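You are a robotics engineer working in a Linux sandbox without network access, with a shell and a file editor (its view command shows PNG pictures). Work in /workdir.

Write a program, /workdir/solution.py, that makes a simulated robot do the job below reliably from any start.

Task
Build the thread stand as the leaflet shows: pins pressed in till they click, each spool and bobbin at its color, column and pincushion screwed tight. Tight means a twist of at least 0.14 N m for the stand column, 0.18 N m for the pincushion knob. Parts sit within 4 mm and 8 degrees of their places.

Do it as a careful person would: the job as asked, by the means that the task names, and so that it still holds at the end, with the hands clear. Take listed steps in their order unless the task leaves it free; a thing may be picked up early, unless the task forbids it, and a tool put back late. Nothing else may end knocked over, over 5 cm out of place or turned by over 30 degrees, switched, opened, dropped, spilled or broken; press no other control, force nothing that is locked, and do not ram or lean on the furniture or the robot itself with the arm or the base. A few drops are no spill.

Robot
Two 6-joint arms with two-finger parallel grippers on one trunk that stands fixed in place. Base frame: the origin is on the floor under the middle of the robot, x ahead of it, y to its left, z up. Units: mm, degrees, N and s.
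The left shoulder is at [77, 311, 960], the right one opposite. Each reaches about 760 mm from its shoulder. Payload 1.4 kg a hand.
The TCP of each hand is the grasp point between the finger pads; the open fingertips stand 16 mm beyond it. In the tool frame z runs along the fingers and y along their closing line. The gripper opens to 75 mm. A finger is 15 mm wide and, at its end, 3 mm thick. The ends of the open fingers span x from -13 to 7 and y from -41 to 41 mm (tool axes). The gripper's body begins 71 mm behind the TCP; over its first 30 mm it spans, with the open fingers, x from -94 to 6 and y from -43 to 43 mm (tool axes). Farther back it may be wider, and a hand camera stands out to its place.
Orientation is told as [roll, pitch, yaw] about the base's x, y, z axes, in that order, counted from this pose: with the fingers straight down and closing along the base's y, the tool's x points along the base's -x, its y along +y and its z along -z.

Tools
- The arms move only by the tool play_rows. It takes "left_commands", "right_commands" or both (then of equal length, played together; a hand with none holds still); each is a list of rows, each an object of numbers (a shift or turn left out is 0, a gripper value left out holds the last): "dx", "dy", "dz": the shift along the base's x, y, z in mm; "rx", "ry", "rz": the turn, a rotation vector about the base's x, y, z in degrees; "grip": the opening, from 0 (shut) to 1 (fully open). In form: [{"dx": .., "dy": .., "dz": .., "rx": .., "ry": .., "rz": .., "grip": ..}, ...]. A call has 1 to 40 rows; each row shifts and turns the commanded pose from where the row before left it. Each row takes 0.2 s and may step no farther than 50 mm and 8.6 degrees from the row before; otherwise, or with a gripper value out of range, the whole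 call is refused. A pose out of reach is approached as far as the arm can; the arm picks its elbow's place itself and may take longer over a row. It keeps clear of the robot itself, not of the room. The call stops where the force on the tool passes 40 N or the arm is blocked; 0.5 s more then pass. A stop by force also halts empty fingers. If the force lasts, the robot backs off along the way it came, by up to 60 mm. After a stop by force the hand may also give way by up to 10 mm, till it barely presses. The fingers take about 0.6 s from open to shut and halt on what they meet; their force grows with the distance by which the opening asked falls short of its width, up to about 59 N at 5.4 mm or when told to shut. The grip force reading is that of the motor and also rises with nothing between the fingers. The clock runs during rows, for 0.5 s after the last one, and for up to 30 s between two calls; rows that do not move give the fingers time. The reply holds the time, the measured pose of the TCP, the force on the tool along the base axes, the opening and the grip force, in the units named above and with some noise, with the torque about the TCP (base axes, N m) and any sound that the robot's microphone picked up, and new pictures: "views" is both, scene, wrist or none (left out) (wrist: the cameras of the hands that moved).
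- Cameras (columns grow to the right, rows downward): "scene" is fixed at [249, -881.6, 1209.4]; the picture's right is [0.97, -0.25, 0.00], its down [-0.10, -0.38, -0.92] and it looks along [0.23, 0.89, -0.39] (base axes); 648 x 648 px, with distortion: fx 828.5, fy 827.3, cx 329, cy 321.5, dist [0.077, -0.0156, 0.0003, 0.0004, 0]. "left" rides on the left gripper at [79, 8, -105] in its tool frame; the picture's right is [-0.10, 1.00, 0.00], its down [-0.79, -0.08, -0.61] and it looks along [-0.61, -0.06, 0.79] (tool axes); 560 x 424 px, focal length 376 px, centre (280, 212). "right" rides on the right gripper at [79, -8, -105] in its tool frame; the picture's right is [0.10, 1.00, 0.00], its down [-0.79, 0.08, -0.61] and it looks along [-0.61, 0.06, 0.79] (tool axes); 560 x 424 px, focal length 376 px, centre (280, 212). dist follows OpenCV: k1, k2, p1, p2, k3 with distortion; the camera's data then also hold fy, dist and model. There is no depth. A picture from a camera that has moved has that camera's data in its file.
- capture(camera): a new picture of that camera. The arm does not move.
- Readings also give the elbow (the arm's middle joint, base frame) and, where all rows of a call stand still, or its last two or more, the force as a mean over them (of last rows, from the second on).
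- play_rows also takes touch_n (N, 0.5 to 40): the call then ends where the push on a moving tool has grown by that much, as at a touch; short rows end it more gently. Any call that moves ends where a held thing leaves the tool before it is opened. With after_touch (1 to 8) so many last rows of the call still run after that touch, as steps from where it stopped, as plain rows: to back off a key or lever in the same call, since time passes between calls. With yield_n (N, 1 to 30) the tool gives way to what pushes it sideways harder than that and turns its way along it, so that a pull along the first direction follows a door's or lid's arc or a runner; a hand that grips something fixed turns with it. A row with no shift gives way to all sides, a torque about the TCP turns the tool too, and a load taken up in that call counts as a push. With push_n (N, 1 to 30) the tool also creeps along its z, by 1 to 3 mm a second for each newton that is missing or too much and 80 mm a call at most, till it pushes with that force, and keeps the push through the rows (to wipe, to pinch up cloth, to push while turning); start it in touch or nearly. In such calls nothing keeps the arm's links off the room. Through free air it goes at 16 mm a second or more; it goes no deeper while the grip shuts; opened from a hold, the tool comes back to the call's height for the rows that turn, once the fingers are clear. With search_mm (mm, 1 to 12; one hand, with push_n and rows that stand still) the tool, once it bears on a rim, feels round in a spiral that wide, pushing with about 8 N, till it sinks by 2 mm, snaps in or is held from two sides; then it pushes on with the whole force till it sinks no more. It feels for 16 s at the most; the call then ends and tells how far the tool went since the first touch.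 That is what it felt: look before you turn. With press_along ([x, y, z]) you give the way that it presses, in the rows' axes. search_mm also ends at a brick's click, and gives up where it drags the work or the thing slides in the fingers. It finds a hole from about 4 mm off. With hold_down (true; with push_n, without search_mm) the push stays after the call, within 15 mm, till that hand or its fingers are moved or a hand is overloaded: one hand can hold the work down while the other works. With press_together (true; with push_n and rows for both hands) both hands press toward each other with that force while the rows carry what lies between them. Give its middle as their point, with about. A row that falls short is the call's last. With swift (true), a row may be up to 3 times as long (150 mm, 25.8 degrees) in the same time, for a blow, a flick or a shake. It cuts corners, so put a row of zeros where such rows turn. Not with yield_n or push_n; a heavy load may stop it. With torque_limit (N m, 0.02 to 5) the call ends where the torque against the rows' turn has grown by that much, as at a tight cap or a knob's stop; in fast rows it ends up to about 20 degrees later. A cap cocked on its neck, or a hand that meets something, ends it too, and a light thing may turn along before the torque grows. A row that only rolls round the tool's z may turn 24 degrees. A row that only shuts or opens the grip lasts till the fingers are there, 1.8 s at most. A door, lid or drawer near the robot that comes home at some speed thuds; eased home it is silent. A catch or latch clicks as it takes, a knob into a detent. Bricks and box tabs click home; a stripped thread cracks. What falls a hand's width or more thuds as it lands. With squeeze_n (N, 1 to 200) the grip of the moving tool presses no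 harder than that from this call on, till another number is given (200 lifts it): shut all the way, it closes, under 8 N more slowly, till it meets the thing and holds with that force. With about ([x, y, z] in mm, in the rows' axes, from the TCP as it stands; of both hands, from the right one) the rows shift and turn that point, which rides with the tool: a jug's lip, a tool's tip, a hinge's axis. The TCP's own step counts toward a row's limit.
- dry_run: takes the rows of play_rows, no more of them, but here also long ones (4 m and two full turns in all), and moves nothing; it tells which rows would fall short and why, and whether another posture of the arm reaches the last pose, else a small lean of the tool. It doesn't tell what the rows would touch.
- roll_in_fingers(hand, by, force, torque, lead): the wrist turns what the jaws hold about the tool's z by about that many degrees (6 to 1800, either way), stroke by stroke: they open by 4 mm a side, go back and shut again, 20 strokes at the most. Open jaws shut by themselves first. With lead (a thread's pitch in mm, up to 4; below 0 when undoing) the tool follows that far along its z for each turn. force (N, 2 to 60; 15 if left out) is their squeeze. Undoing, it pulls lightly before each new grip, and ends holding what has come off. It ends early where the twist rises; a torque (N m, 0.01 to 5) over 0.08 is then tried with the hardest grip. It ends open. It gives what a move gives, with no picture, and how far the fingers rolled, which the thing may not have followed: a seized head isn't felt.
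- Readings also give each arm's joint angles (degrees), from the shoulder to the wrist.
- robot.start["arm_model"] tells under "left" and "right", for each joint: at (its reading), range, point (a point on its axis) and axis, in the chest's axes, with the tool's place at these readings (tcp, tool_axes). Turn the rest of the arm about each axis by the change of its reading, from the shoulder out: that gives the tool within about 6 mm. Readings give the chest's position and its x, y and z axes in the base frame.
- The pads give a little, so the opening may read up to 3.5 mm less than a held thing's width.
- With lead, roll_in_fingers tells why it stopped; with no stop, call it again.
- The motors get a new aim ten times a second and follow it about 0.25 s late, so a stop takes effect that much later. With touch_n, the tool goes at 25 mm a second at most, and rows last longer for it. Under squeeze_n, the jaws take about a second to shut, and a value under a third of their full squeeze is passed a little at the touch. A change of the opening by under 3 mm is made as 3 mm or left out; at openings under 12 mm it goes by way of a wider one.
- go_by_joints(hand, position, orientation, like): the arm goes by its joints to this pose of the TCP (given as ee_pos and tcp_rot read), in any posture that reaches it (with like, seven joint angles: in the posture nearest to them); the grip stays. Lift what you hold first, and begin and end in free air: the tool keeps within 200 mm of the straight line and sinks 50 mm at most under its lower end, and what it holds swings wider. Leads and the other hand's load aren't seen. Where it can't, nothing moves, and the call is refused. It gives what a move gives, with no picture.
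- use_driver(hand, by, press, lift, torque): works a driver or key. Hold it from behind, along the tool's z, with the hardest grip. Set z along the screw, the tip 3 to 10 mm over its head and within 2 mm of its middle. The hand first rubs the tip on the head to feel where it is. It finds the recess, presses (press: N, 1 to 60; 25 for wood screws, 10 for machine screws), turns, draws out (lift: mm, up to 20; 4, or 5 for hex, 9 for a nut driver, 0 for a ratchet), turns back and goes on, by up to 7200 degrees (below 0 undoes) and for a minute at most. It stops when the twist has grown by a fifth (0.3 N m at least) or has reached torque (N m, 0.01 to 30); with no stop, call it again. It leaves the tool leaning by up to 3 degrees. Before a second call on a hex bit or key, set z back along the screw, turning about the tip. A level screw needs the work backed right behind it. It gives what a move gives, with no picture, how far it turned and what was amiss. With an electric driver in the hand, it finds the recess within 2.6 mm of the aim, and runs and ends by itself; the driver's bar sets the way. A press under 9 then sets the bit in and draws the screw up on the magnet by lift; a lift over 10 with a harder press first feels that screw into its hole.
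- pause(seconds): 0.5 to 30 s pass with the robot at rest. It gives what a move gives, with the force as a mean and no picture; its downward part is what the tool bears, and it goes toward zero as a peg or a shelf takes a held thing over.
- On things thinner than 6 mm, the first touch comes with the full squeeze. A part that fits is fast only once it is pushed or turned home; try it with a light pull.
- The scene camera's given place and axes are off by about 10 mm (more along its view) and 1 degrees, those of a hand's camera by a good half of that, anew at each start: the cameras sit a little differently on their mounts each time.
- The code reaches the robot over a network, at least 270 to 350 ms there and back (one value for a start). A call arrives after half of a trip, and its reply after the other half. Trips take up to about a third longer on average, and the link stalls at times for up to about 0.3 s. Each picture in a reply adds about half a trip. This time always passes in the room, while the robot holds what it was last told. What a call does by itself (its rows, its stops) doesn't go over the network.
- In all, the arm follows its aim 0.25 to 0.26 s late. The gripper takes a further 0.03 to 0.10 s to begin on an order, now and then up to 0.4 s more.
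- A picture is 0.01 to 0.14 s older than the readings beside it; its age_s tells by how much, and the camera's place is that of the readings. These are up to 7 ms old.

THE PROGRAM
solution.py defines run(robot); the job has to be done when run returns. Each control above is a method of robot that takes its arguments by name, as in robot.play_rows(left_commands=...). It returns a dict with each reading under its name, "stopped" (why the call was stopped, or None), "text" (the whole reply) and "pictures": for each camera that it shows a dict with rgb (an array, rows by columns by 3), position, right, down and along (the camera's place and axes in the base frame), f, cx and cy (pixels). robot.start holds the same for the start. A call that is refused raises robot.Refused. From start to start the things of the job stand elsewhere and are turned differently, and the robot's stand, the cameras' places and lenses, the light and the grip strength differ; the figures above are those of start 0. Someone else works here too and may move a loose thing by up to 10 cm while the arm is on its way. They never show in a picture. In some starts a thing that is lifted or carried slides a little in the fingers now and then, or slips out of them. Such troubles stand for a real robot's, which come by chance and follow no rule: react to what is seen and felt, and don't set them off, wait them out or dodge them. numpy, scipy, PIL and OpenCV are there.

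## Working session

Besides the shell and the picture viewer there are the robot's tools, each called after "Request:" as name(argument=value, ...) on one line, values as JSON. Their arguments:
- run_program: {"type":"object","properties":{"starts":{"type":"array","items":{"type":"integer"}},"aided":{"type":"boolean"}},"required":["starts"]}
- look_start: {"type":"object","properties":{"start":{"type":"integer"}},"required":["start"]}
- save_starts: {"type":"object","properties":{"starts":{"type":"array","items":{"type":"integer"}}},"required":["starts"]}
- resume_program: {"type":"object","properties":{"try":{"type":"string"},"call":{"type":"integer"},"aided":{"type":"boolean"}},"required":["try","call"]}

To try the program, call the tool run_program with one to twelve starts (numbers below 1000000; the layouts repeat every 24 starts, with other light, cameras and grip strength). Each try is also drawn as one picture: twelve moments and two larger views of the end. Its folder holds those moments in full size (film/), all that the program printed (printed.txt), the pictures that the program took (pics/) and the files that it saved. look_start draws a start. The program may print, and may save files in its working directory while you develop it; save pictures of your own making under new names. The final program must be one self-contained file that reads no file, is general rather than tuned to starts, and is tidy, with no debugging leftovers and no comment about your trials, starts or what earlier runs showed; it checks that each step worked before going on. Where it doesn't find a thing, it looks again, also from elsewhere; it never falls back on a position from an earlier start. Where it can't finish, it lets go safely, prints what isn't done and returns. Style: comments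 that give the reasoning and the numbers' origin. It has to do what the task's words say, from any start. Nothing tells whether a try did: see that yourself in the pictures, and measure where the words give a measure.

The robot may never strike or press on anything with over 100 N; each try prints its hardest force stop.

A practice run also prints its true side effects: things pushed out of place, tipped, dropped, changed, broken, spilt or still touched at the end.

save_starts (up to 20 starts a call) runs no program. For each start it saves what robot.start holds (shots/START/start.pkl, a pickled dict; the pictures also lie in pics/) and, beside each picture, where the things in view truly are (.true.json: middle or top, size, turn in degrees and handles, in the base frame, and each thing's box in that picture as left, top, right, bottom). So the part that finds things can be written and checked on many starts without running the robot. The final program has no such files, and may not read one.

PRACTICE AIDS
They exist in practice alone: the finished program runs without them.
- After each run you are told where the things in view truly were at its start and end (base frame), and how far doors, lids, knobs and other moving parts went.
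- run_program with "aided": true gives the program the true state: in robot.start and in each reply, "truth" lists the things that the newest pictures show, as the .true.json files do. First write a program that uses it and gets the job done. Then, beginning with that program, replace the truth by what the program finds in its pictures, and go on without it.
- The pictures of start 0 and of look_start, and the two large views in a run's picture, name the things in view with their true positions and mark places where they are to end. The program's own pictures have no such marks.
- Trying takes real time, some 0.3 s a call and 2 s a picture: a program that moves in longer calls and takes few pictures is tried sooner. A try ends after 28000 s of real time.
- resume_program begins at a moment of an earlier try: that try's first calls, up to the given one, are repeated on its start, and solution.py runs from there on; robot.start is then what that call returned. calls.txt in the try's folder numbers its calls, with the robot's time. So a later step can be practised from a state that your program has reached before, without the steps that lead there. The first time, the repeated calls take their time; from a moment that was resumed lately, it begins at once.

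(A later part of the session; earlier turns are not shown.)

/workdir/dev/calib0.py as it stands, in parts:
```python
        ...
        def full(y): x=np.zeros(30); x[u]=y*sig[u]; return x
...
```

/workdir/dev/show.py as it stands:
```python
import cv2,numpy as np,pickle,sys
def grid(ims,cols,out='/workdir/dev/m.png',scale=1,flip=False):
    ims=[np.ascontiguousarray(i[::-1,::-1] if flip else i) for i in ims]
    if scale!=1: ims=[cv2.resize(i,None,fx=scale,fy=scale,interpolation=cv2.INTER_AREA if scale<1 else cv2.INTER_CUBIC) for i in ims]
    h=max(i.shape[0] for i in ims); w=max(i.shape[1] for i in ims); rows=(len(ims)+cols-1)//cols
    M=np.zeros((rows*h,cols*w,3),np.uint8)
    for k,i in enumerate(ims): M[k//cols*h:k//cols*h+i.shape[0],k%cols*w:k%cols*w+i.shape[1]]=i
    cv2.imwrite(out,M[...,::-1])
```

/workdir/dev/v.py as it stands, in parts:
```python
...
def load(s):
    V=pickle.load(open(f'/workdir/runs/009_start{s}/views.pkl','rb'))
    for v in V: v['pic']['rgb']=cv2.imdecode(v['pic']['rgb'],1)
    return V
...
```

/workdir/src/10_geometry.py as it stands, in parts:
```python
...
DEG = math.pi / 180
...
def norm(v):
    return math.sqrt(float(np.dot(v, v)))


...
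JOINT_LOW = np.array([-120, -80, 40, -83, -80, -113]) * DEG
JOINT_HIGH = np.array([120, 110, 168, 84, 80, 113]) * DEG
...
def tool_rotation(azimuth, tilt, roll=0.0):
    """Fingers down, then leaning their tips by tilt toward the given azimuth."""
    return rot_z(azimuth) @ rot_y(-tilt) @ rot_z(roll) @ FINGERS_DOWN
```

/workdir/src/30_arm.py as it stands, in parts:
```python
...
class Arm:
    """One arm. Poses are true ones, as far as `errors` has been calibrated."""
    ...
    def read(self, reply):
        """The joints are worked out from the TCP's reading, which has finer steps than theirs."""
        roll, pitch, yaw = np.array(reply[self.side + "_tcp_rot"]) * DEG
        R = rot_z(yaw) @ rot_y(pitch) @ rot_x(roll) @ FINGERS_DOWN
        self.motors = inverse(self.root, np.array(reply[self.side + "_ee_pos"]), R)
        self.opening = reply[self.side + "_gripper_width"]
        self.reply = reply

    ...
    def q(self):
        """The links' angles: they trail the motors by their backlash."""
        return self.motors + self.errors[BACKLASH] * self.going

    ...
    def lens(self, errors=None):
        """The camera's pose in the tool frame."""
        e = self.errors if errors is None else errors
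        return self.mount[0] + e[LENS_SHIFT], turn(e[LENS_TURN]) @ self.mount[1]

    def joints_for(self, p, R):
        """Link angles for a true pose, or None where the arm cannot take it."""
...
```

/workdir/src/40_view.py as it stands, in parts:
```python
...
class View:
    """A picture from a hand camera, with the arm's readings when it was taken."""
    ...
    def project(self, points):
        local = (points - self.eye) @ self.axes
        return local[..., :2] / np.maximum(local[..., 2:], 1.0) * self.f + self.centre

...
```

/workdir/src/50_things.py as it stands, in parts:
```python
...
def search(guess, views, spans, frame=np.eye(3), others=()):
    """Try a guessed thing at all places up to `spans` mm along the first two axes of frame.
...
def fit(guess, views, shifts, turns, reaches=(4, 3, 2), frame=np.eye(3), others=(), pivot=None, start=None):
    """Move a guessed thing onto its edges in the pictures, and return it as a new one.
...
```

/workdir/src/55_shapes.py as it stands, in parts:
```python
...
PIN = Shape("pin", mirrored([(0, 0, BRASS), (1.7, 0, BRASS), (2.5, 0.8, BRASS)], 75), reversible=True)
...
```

```bash
cd /workdir; cat runs/026*/out.txt | cut -c1-250; tail -1 runs/026*/calls.txt
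```

```text
[456.38  17.68 759.96] 0.887905470229272
pin [ 492.9  -165.01  798.54] [-0. -0.  1.] 0.7220749989554087 [([489.0, -169.0, 799.0], 0, 89.0)]
pin [ 492.92 -164.99  798.5 ] [-0.  0.  1.] 0.7270173058249244
0.6261369466302832
shut t467 p [ 492.62 -165.41  820.3 ] lead [-0.19  1.19  0.36 -0.45  0.52 -0.4 ] F [-1.2, -0.3, 4.5] T [-0.06, 0.05, -0.03] w 3.5 50.2 []
lifted t470 p [ 493.26 -165.56  856.54] lead [ 0.53 -1.68 -1.12  0.81 -0.97 -0.41] F [-1.1, -0.9, -2.0] T [0.05, 0.0, 0.0] w 3.5 49.7 []
[ 0.01 -0.24 -0.51] [0.01 0.01 1.  ] 0.9401943939821027
yellow [458.61 -39.68 770.  ]
<<run_path>.View object at 0x7fe8a2de1b50>
[457.37  18.15 760.77] 0.9317787183958497 [ 0.61 -0.37  0.2 ] mono [-0.84  0.38 20.46] [-0.  0.  1.] 0.8882009279204965 stereo [-1.29 -0.05 21.09] [-0.01 -0.    1.  ] 0.6586090989857689
[456.87  17.87 760.66] 0.9132511996383439 [ 1.12 -0.27  0.33] mono [ 0.62 -0.06  8.5 ] [-0.  0.  1.] 0.9537704146772243 stereo [ 0.08 -0.54  9.16] [-0.01 -0.01  1.  ] 0.688837470146189
0.35332776203932614
over t490 p [459.81 -38.94 834.05] lead [ 0.13  0.48  0.34 -0.57 -0.33 -0.48] F [1.0, -0.1, 0.1] T [-0.02, 0.06, -0.01] w 3.5 50.3 []
calls 23
1 t491 p [458.39 -39.89 830.18] lead [ 0.13  0.48  0.76 -0.78 -0.33 -0.48] F [1.0, -0.5, 1.6] T [-0.01, 0.07, -0.02] w 3.5 49.5 []
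    foot [-0.57  0.03  0.31] 
2 t493 p [458.82 -39.87 829.1 ] lead [ 0.14  1.41  0.64 -1.   -0.33 -0.46] F [-1.0, -0.7, 2.1] T [0.02, 0.04, -0.03] w 3.5 50.2 []
    foot [-0.05  0.1  -0.78] 
3 t495 p [458.78 -39.04 827.13] lead [ 0.11  1.64  0.69 -0.71 -0.41 -0.49] F [-0.4, -0.4, 2.4] T [-0.04, 0.05, -0.04] w 3.5 50.1 []
    foot [ 0.13  1.18 -2.74] 
4 t496 p [458.81 -39.03 826.93] lead [ 0.09  1.9   0.68 -1.22 -0.94 -0.51] F [0.3, 0.1, 3.9] T [-0.07, 0.11, -0.01] w 3.5 49.6 []
    foot [ 0.21  1.11 -2.94] 
5 t498 p [458.76 -38.88 825.81] lead [ 0.08  2.01  1.26 -1.75 -0.93 -0.52] F [-2.5, -1.6, 4.6] T [-0.03, 0.08, 0.02] w 3.5 50.1 []
    foot [ 0.07  1.21 -4.06] 
6 t499 p [458.33 -38.59 822.8 ] lead [ 0.03  2.79  1.84 -1.48 -0.86 -0.47] F [-1.6, -0.8, 9.6] T [-0.06, 0.15, 0.0] w 3.5 49.8 []
    foot [-0.4   1.36 -7.08] 
7 t500 p [458.67 -39.59 821.81] lead [-0.49  3.56  2.17 -1.26 -0.87 -0.43] F [-2.8, -1.2, 10.9] T [-0.04, 0.15, -0.02] w 3.5 50.1 []
    foot [-0.06  0.36 -8.07] 
8 t502 p [458.36 -39.82 820.88] lead [-0.49  4.27  2.65  1.73 -0.88 -0.43] F [-1.1, -0.7, 11.6] T [0.02, 0.03, 0.02] w 3.5 49.9 []
    foot [-0.48  0.07 -9.  ] 
9 t503 p [458.73 -39.96 816.66] lead [-0.48  4.55  3.06  2.69 -0.92 -0.43] F [-0.4, 0.8, 15.5] T [0.02, 0.12, -0.01] w 3.5 49.9 ['heard: snap']
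    foot [ -0.14  -0.21 -13.22] heard: snap
10 t505 p [458.63 -40.17 816.27] lead [-0.47  5.36  3.47  3.21 -0.92 -0.41] F [-0.7, 1.1, 18.7] T [-0.05, 0.17, 0.02] w 3.5 49.9 []
    foot [ -0.24  -0.42 -13.61] 
11 t506 p [458.33 -40.27 815.65] lead [-0.48  6.1   3.98  3.6  -0.99 -0.42] F [-1.2, 0.4, 19.7] T [0.0, 0.11, -0.02] w 3.5 49.5 []
    foot [ -0.63  -0.58 -14.22] 
12 t508 p [456.54 -41.31 813.84] lead [-0.49  6.92  4.08  4.11 -1.02 -0.44] F [-1.5, 0.1, 22.7] T [-0.03, 0.07, 0.01] w 3.5 50.0 []
    foot [ -2.69  -1.78 -16.04] 
13 t509 p [456.15 -41.72 813.43] lead [-0.47  7.73  4.52  4.5  -1.1  -0.33] F [-0.5, 0.6, 24.7] T [-0.05, 0.17, -0.03] w 3.5 50.0 []
    foot [ -3.17  -2.25 -16.45] 
14 t511 p [455.14 -42.35 811.32] lead [-0.51  8.41  4.77  5.11 -1.02 -0.36] F [-2.5, 1.1, 26.0] T [-0.04, 0.13, 0.02] w 3.5 50.6 []
    foot [ -4.3   -3.07 -18.56] 
real 108 cpu 2
219 511.8 s play_rows
```

```bash
cd /workdir
cat > dev/a1.py <<'E'
exec(open('/workdir/dev/off.py').read())
import itertools
st=pickle.load(open('/workdir/shots/0/start.pkl','rb'))
class Rb: start=st
a=Arm(Rb,'left'); w=View(a,st['pictures']['left']); hid=w.labels&HIDDEN>0
hid=cv2.dilate(hid.astype(np.uint8),np.ones((31,31),np.uint8))>0
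X,Y=np.meshgrid(np.arange(280,681,20),np.arange(-40,601,20)); P=np.c_[X.ravel(),Y.ravel(),np.full(X.size,768)]
cands=[];vals=[]
for x,y,z,az,t in itertools.product((230,280,340,400,460),(100,200,300,400,500),(920,980),range(-90,91,30),(-15,0,15)):
    p=np.array([x,y,z*1.]); R=tool_rotation(az*DEG,t*DEG); q=a.joints_for(p,R)
    if q is None or (q-JOINT_LOW).min()<10*DEG or (JOINT_HIGH-q).min()<10*DEG or q[1]<-15*DEG: continue
    s,ax=a.lens(); w.eye,w.axes=p+R@s,R@ax; px=w.project(P); d=np.linalg.norm(P-w.eye,axis=1)
    ok=~hid[np.clip(px[:,1],0,423).astype(int),np.clip(px[:,0],0,559).astype(int)]&((w.eye[2]-768)/d>.45)
    cands.append((x,y,z,az,t,q)); vals.append(ok*np.minimum(1,(330/d)**2))
vals=np.array(vals); U=lambda v:(1-np.exp(-v/1.1)).mean(-1)
for N in (7,8):
    ch=[]
    for i in range(N): ch.append(U(vals[ch].sum(0)+vals).argmax())
    for it in range(3):
        for i in range(N): ch[i]=U(vals[ch[:i]+ch[i+1:]].sum(0)+vals).argmax()
    q0=a.joints_for(np.array([270,440,975.]),tool_rotation(0,0))
    ch=min(itertools.permutations(ch),key=lambda c:sum(abs(u-v).max() for u,v in zip([q0]+[cands[i][5] for i in c],[cands[i][5] for i in c])))
    print(N,U(vals[list(ch)].sum(0)),[cands[i][:5] for i in ch]); n=(vals[list(ch)]>0).sum(0).reshape(X.shape)
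    print('\n'.join(''.join(map(str,r)) for r in n.T[::-2]))
E
python dev/a1.py
```

```text
7 0.7709729725867219 [(340, 500, 980, -30, 15), (460, 200, 920, -30, 15), (340, 400, 920, 30, 0), (340, 300, 980, 30, 15), (280, 200, 980, 30, 15), (280, 100, 980, 30, 15), (230, 100, 980, 0, 15)]
333333332324433344334332232223322
233233332354433444444443233323332
122333333344344544444454533323222
122233333544335654545445442232222
222232333544334555554444433222221
223344444554433456544443332222111
223455555554433554454433332243311
222255554444444555554444455543222
111222224444444455545555554223332
111111122222444444433443333332111
111111111111221123332211122111100
8 0.8065372131324856 [(280, 400, 980, -30, 15), (460, 200, 920, -30, 15), (340, 300, 980, 30, 15), (400, 400, 920, 60, 15), (400, 300, 980, 60, 15), (280, 200, 980, 30, 15), (280, 100, 980, 30, 15), (230, 100, 980, 0, 15)]
333333332434433354334333342222222
233233343454433555444543343432222
122334444455345555445554644432222
122233444655446655656555543342222
222232334655445655675555544333222
223344444565544456556554443333222
223344444443444554555544443354322
322244443333344444444445566643222
222333334443444444434555655444443
122222233333444444433323334443222
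111112222222332223322211222222222
```

```bash
cd /workdir && wc -l src/*.py dev/*.py && cat src/10_geometry.py src/20_hand.py src/30_arm.py
```

```text
  159 src/10_geometry.py
   30 src/20_hand.py
  201 src/30_arm.py
  150 src/40_view.py
  206 src/50_things.py
   31 src/55_shapes.py
  120 src/60_calibrate.py
   24 dev/a1.py
   34 dev/a2.py
   24 dev/alltruth.py
   78 dev/basefit0.py
    5 dev/build.py
   70 dev/cal.py
   34 dev/calib0.py
   27 dev/col.py
   35 dev/h.py
   24 dev/intr.py
   55 dev/k2.py
   34 dev/kin.py
    4 dev/lc.py
    7 dev/lv.py
   12 dev/mont.py
   44 dev/off.py
   12 dev/p1.py
   10 dev/rec.py
    8 dev/show.py
    8 dev/t1.py
   26 dev/t2.py
   30 dev/tail.py
   12 dev/truths.py
   10 dev/v.py
   19 dev/ws.py
   34 dev/x1.py
 1577 total
import math

import cv2
import numpy as np
from scipy.ndimage import map_coordinates
from scipy.optimize import least_squares
from scipy.spatial.transform import Rotation

# ---------------------------------------------------------------------------
# Geometry. Lengths are in mm and angles in radians. A pose is a pair (p, R).
# ---------------------------------------------------------------------------

DEG = math.pi / 180
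UP = np.array([0.0, 0.0, 1.0])


class Trouble(Exception):
    """A step did not work; the caller may look again and try anew."""


def rot_x(a):
    c, s = math.cos(a), math.sin(a)
    return np.array([[1, 0, 0], [0, c, -s], [0, s, c]])


def rot_y(a):
    c, s = math.cos(a), math.sin(a)
    return np.array([[c, 0, s], [0, 1, 0], [-s, 0, c]])


def rot_z(a):
    c, s = math.cos(a), math.sin(a)
    return np.array([[c, -s, 0], [s, c, 0], [0, 0, 1]])


def norm(v):
    return math.sqrt(float(np.dot(v, v)))


def unit(v):
    return np.asarray(v, float) / max(norm(v), 1e-12)


def cross(a, b):
    return np.array([a[1] * b[2] - a[2] * b[1], a[2] * b[0] - a[0] * b[2], a[0] * b[1] - a[1] * b[0]])


def turn(v):
    """The rotation matrix of a rotation vector."""
    a = norm(v)
    if a < 1e-12:
        return np.eye(3)
    x, y, z = v[0] / a, v[1] / a, v[2] / a
    k = np.array([[0, -z, y], [z, 0, -x], [-y, x, 0]])
    return np.eye(3) + math.sin(a) * k + (1 - math.cos(a)) * k @ k


def turn_of(R):
    """The rotation vector of a rotation matrix."""
    v = np.array([R[2, 1] - R[1, 2], R[0, 2] - R[2, 0], R[1, 0] - R[0, 1]]) / 2
    s, c = norm(v), (R[0, 0] + R[1, 1] + R[2, 2] - 1) / 2
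    if c < -0.99:
        return Rotation.from_matrix(R).as_rotvec()
    return v if s < 1e-12 else v * (math.atan2(s, c) / s)


def angle(a, b):
    return math.atan2(norm(cross(a, b)), float(np.dot(a, b)))


def swing(a, b):
    """The least rotation that takes direction a to direction b."""
    return turn(unit(cross(a, b)) * angle(a, b))


def across(axis):
    """Two unit vectors square to an axis and to each other."""
    u = unit(cross(axis, UP if abs(axis[2]) < 0.9 else np.array([0.0, -1.0, 0.0])))
    return u, cross(axis, u)


def heading(a):
    return np.array([math.cos(a), math.sin(a), 0.0])


def wrap(a):
    return (a + math.pi) % (2 * math.pi) - math.pi


def at_height(p, z):
    return np.array([p[0], p[1], float(z)])


def apart(a, b):
    """Distance on the table, heights aside."""
    return math.hypot(a[0] - b[0], a[1] - b[1])


# ---------------------------------------------------------------------------
# Kinematics. Link lengths and joint ranges are those of robot.start["arm_model"].
# The joints are: yaw, shoulder, elbow, wrist pitch, wrist yaw, roll. Signs are
# chosen so that the same formulas serve both arms.
# ---------------------------------------------------------------------------

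FINGERS_DOWN = np.diag([-1.0, 1.0, -1.0])
FLANGE = np.array([[0.0, 0.0, 1.0], [0.0, 1.0, 0.0], [-1.0, 0.0, 0.0]])
SHOULDER_OUT, UPPER_ARM, FOREARM, FOREARM_RISE, WRIST = 20.0, 264.0, 245.0, 60.0, 74.0
WRIST_TO_TCP = np.array([44.0, 0.0, 166.3])
# Planning stays some degrees inside the ranges, since commands lead the joints by their
# friction, and well off the stretched elbow (at 14 degrees), where the arm wobbles.
JOINT_LOW = np.array([-120, -80, 40, -83, -80, -113]) * DEG
JOINT_HIGH = np.array([120, 110, 168, 84, 80, 113]) * DEG


def forward(root, q):
    """Pose of the TCP for joint angles q of the arm that stands at root."""
    yaw = rot_z(q[0])
    fore = q[1] + q[2] - math.pi / 2
    pitch = fore + q[3]
    out = (SHOULDER_OUT + UPPER_ARM * math.sin(q[1]) + FOREARM * math.cos(fore)
           + FOREARM_RISE * math.sin(fore) + WRIST * math.cos(pitch))
    up = (UPPER_ARM * math.cos(q[1]) - FOREARM * math.sin(fore)
          + FOREARM_RISE * math.cos(fore) - WRIST * math.sin(pitch))
    R = yaw @ rot_y(pitch) @ rot_z(q[4]) @ rot_x(q[5]) @ FLANGE
    return root + yaw[:, 0] * out + UP * up + R @ WRIST_TO_TCP, R


def inverse(root, p, R):
    """Joint angles (elbow up) for a pose of the TCP, or None if it is too far."""
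    w = p - R @ WRIST_TO_TCP - root
    yaw = math.atan2(w[1], w[0])
    m = rot_z(-yaw) @ R @ FLANGE.T
    pitch = wrap(math.atan2(-m[2, 0], m[0, 0]) - math.pi / 2) + math.pi / 2
    out = math.hypot(w[0], w[1]) - SHOULDER_OUT - WRIST * math.cos(pitch)
    up = w[2] + WRIST * math.sin(pitch)
    fore = math.hypot(FOREARM, FOREARM_RISE)
    k = (out * out + up * up - UPPER_ARM ** 2 - fore ** 2) / (2 * UPPER_ARM * fore)
    if abs(k) > 1:
        return None
    bend = math.acos(k)
    shoulder = math.atan2(out, up) - math.atan2(fore * math.sin(bend), UPPER_ARM + fore * k)
    elbow = bend + math.atan2(FOREARM_RISE, FOREARM)
    return np.array([yaw, shoulder, elbow, pitch - (shoulder + elbow - math.pi / 2),
                     math.asin(max(-1.0, min(1.0, m[1, 0]))), math.atan2(-m[1, 2], m[1, 1])])


def jacobian(q):
    """Shift (mm) and turn of the TCP for a radian of each joint."""
    p, R = forward(np.zeros(3), q)
    columns = []
    for step in np.eye(6) * 1e-5:
        p1, R1 = forward(np.zeros(3), q + step)
        columns.append(np.r_[p1 - p, turn_of(R1 @ R.T)] / 1e-5)
    return np.array(columns).T


def tool_rotation(azimuth, tilt, roll=0.0):
    """Fingers down, then leaning their tips by tilt toward the given azimuth."""
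    return rot_z(azimuth) @ rot_y(-tilt) @ rot_z(roll) @ FINGERS_DOWN


# ---------------------------------------------------------------------------
# The hand's shape, in the tool frame. The task gives the finger ends and the
# body; the rest is measured from pictures that one hand took of the other.
# ---------------------------------------------------------------------------

FULL_OPENING = 75.0
# Cuts through a finger: z, from x, to x, and its thickness at these two ends.
FINGER_CUTS = np.array([(16, -6, 6, 3, 3.5), (1, -20, 6, 4, 6), (-9, -26, 6, 5, 8),
                        (-22, -34, 6, 8, 14), (-43, -51, 6, 14, 23), (-50, -64, 6, 17, 26),
                        (-64, -92, 6, 20, 26)], float)
# The corner of a finger's end that the camera sees as its apex (x, y beyond the pad, z).
FINGER_APEX = np.array([5.5, 2.3, 16.0])
# The carriage that the fingers ride on begins here (x, z).
CARRIAGE_EDGE = (12.0, -71.0)


def finger_corners(cut, opening, side):
    z, back, front, thin, thick = cut
    corners = np.array([(back, 0, z), (front, 0, z), (back, thin, z), (front, thick, z)])
    return (corners + [0, opening / 2, 0]) * [1, side, 1]


def camera_mount(sign):
    """Place and axes (right, down, along) of a hand's camera as the task gives them."""
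    along = unit([-0.6092, -0.0597 * sign, 0.7908])
    right = unit([-0.0974 * sign, 0.9953, 0.0])
    down = unit(cross(along, right))
    return np.array([79.0, 8.0 * sign, -105.0]), np.array([cross(down, along), down, along]).T


# ---------------------------------------------------------------------------
# The arms
# ---------------------------------------------------------------------------

# What lies between an arm's readings and its true pose, with the value that is
# expected and its spread. The task tells of some mm and 2 to 6 degrees in all,
# and of about 5 mm and 0.6 degrees for the camera's mount.
OFFSETS, BACKLASH, SAG = slice(0, 6), slice(6, 12), slice(12, 15)
FOOT_SHIFT, FOOT_TURN, LENS_SHIFT, LENS_TURN = (slice(i, i + 3) for i in (15, 18, 21, 24))
ERROR_MEAN = np.r_[np.zeros(6), np.array([-.15, -.06, -.02, -.04, -.11, -.1, .45, -.5, .2]) * DEG,
                   np.zeros(12)]
ERROR_SPREAD = np.r_[np.array([2, 2, 2, 4, 4, 4] + [.06] * 6 + [.3] * 3) * DEG,
                     [12] * 3, [.7 * DEG] * 3, [6] * 3, [.6 * DEG] * 3]
# A joint sticks till its command leads it by about this much, backward and forward.
FRICTION_LEAD = np.array([[-.45, -1.9, -1.1, -.8, -.8, -.8], [.45, 1.4, .7, .8, .8, .8]]) * DEG
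# N mm for each radian that a command leads beyond that, from pressing on the table.
STIFFNESS = np.array([80, 80, 80, 20, 10, 10]) * 1000.0
# How far each joint moves the fingers (mm per radian), roughly.
LEVERS = np.array([500, 520, 400, 230, 170, 60.0])
ROW_KEYS = ("dx", "dy", "dz", "rx", "ry", "rz")


def gravity_levers(q):
    """How far out the weight hangs from shoulder, elbow and wrist, about 1 at full reach."""
    fore = q[1] + q[2] - math.pi / 2
    level = math.cos(fore + q[3])
    elbow = FOREARM * math.cos(fore) + FOREARM_RISE * math.sin(fore) + WRIST * level
    wrist = (WRIST + 130 * math.cos(q[4])) * level
    return np.array([(UPPER_ARM * math.sin(q[1]) + elbow) / 400, elbow / 400, wrist / 200])


class Arm:
    """One arm. Poses are true ones, as far as `errors` has been calibrated."""

    def __init__(self, robot, side):
        self.robot, self.side = robot, side
        self.sign = 1 if side == "left" else -1
        self.root = np.array([60.0, 300.0 * self.sign, 960.0])
        self.mount = camera_mount(self.sign)
        self.errors = ERROR_MEAN.copy()
        self.lead = FRICTION_LEAD.copy()
        self.white = None
        self.read(robot.start)
        self.command = self.motors.copy()

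    # -- Readings and poses

    def read(self, reply):
        """The joints are worked out from the TCP's reading, which has finer steps than theirs."""
        roll, pitch, yaw = np.array(reply[self.side + "_tcp_rot"]) * DEG
        R = rot_z(yaw) @ rot_y(pitch) @ rot_x(roll) @ FINGERS_DOWN
        self.motors = inverse(self.root, np.array(reply[self.side + "_ee_pos"]), R)
        self.opening = reply[self.side + "_gripper_width"]
        self.reply = reply

    @property
    def going(self):
        """Which way each motor presses on its link, from -1 to 1."""
        return np.tanh((self.command - self.motors) / (0.15 * DEG))

    @property
    def q(self):
        """The links' angles: they trail the motors by their backlash."""
        return self.motors + self.errors[BACKLASH] * self.going

    def pose_at(self, q, errors=None):
        e = self.errors if errors is None else errors
        true = q + e[OFFSETS]
        true[1:4] += e[SAG] * gravity_levers(true)
        p, R = forward(np.zeros(3), true)
        foot = turn(e[FOOT_TURN])
        return self.root + e[FOOT_SHIFT] + foot @ p, foot @ R

    def pose(self):
        return self.pose_at(self.q)

    def lens(self, errors=None):
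        """The camera's pose in the tool frame."""
        e = self.errors if errors is None else errors
        return self.mount[0] + e[LENS_SHIFT], turn(e[LENS_TURN]) @ self.mount[1]

    def joints_for(self, p, R):
        """Link angles for a true pose, or None where the arm cannot take it."""
        e = self.errors
        foot = turn(-e[FOOT_TURN])
        q = inverse(np.zeros(3), foot @ (p - self.root - e[FOOT_SHIFT]), foot @ R)
        if q is None:
            return None
        q[1:4] -= e[SAG] * gravity_levers(q)
        q -= e[OFFSETS]
        return q if (q > JOINT_LOW).all() and (q < JOINT_HIGH).all() else None

    # -- Moves

    def send(self, commands, **options):
        """Play joint commands as rows, split where a row would pass 50 mm or 8.6 degrees."""
        rows, last = [], self.command
        p, R = forward(self.root, last)
        for command in commands:
            p1, R1 = forward(self.root, command)
            parts = int(max(norm(p1 - p) / 45, norm(turn_of(R1 @ R.T)) / (7.8 * DEG))) + 1
            for part in range(1, parts + 1):
                between = last + (command - last) * part / parts
                p1, R1 = forward(self.root, between)
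                step = np.r_[p1 - p, turn_of(R1 @ R.T) / DEG]
                rows.append((dict(zip(ROW_KEYS, step.tolist())), between))
                p, R = p1, R1
            last = command
        for first in range(0, len(rows), 40):
            chunk = rows[first:first + 40]
            self.read(self.robot.play_rows(**{self.side + "_commands": [r for r, _ in chunk]}, **options))
            self.command = chunk[-1][1]
            short = [value for key, value in self.reply.items() if "out of reach" in key]
            if self.reply["stopped"] or short:
                why = self.reply["stopped"] or short[0]
                self.take_hold()
                raise Trouble(f"the {self.side} arm was stopped: {why}")

    def take_hold(self):
        """After a stop the commanded pose is unknown, so it is set anew where the arm is."""
        held = self.motors
        self.read(self.robot.go_by_joints(hand=self.side, position=self.reply[self.side + "_ee_pos"],
                                          orientation=self.reply[self.side + "_tcp_rot"]))
        self.command = held

    def follow(self, goals, slack=0.6, free=True, **options):
        """Pass through link angles, a row each, with every joint led by its friction.

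        A joint that is within `slack` mm of its goal is left standing. In free air
        the lead that each joint ends with is kept for the next move.
        """
        at, command, commands = self.q, self.command, []
        going, moved = np.zeros(6), np.zeros(6)
        for goal in goals:
            off = goal - at
            moving = (abs(off) * LEVERS > slack) | (off * going > 0)
            moved = np.where(moving & (off * going < 0), 0, moved) + off * moving
            going = np.where(moving, np.sign(off), going)
            at = np.where(moving, goal, at)
            lead = np.where(going > 0, self.lead[1], self.lead[0]) - self.errors[BACKLASH] * going
            command = np.where(moving, goal + lead, command)
            commands.append(command)
        self.send(commands + [command], **options)
        if free:
            lead = self.command - self.motors
            for j in np.flatnonzero(abs(moved) > 0.5 * DEG):
                k = int(going[j] > 0)
                self.lead[k, j] += 0.4 * np.clip(lead[j] - self.lead[k, j], -0.6 * DEG, 0.6 * DEG)

    def grip(self, opening, **options):
        row = {"grip": float(np.clip(opening / FULL_OPENING, 0, 1))}
        self.read(self.robot.play_rows(**{self.side + "_commands": [row]}, **options))

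    def settle(self, p, R, within=0.6, point=np.zeros(3), loose=None, tries=10):
        """Nudge the joints till a point of the hand (tool frame) is that near its place.

        Joints break loose with a jump, so each nudge starts gently and grows only while
        its joint stays stuck. Along the direction `loose`, four times the miss will do.
        """
        weights = np.diag([1, 1, 1, 35, 35, 35.0])
        if loose is not None:
            weights[:3, :3] -= 0.75 * np.outer(loose, loose)
        middle, half = self.lead.mean(0), np.ptp(self.lead, axis=0) / 2
        effort = np.full(6, 0.85)
        for attempt in range(tries + 1):
            q, (here, turned) = self.q, self.pose()
            miss = weights @ np.r_[p + R @ point - here - turned @ point, turn_of(R @ turned.T)]
            if attempt == tries or norm(miss) < within:
                return norm(miss)
            slopes = jacobian(q)
            slopes[:3] += np.cross(slopes[3:].T, turned @ point).T
            slopes = weights @ slopes
            step = np.linalg.solve(slopes.T @ slopes + 50 ** 2 * np.eye(6), slopes.T @ miss)
            needed = abs(step) * np.linalg.norm(slopes, axis=0) > within / 2.2
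            way = np.where(needed, np.sign(step), np.sign(self.command - self.motors - middle))
            command = q + middle + way * (half * np.where(needed, effort, 0.5) - self.errors[BACKLASH])
            self.send([command + 0.8 * step * needed] * 2)
            share = (self.q - q) / np.where(needed, step, 1)
            effort = np.clip(effort + needed * np.where(share < 0.35, 0.12, -0.12 * (share > 1.4)), 0.5, 1.5)


def paced(corners, speed):
    """Rows along a line of joint angles, at up to `speed` mm a second, easing in and out."""
    corners = np.array(corners)
    poses = [forward(np.zeros(3), q) for q in corners]
    # A turn counts as the way of a point 250 mm off its axis.
    ways = [max(norm(b[0] - a[0]), 250 * norm(turn_of(b[1] @ a[1].T)), 200 * abs(step).max(), 1e-6)
            for a, b, step in zip(poses, poses[1:], np.diff(corners, axis=0))]
    along = np.r_[0, np.cumsum(ways)]
    row = 0.2 * speed
    count = 1
    while True:
        ease = np.minimum(0.35 * np.arange(1, count + 1), 0.12 * np.arange(count, 0, -1) ** 1.5)
        steps = np.minimum(row, ease * max(row, 20))
        if steps.sum() >= along[-1]:
            break
        count += 1
    marks = np.cumsum(steps) * along[-1] / steps.sum()
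    return list(np.array([np.interp(marks, along, joint) for joint in corners.T]).T)
```

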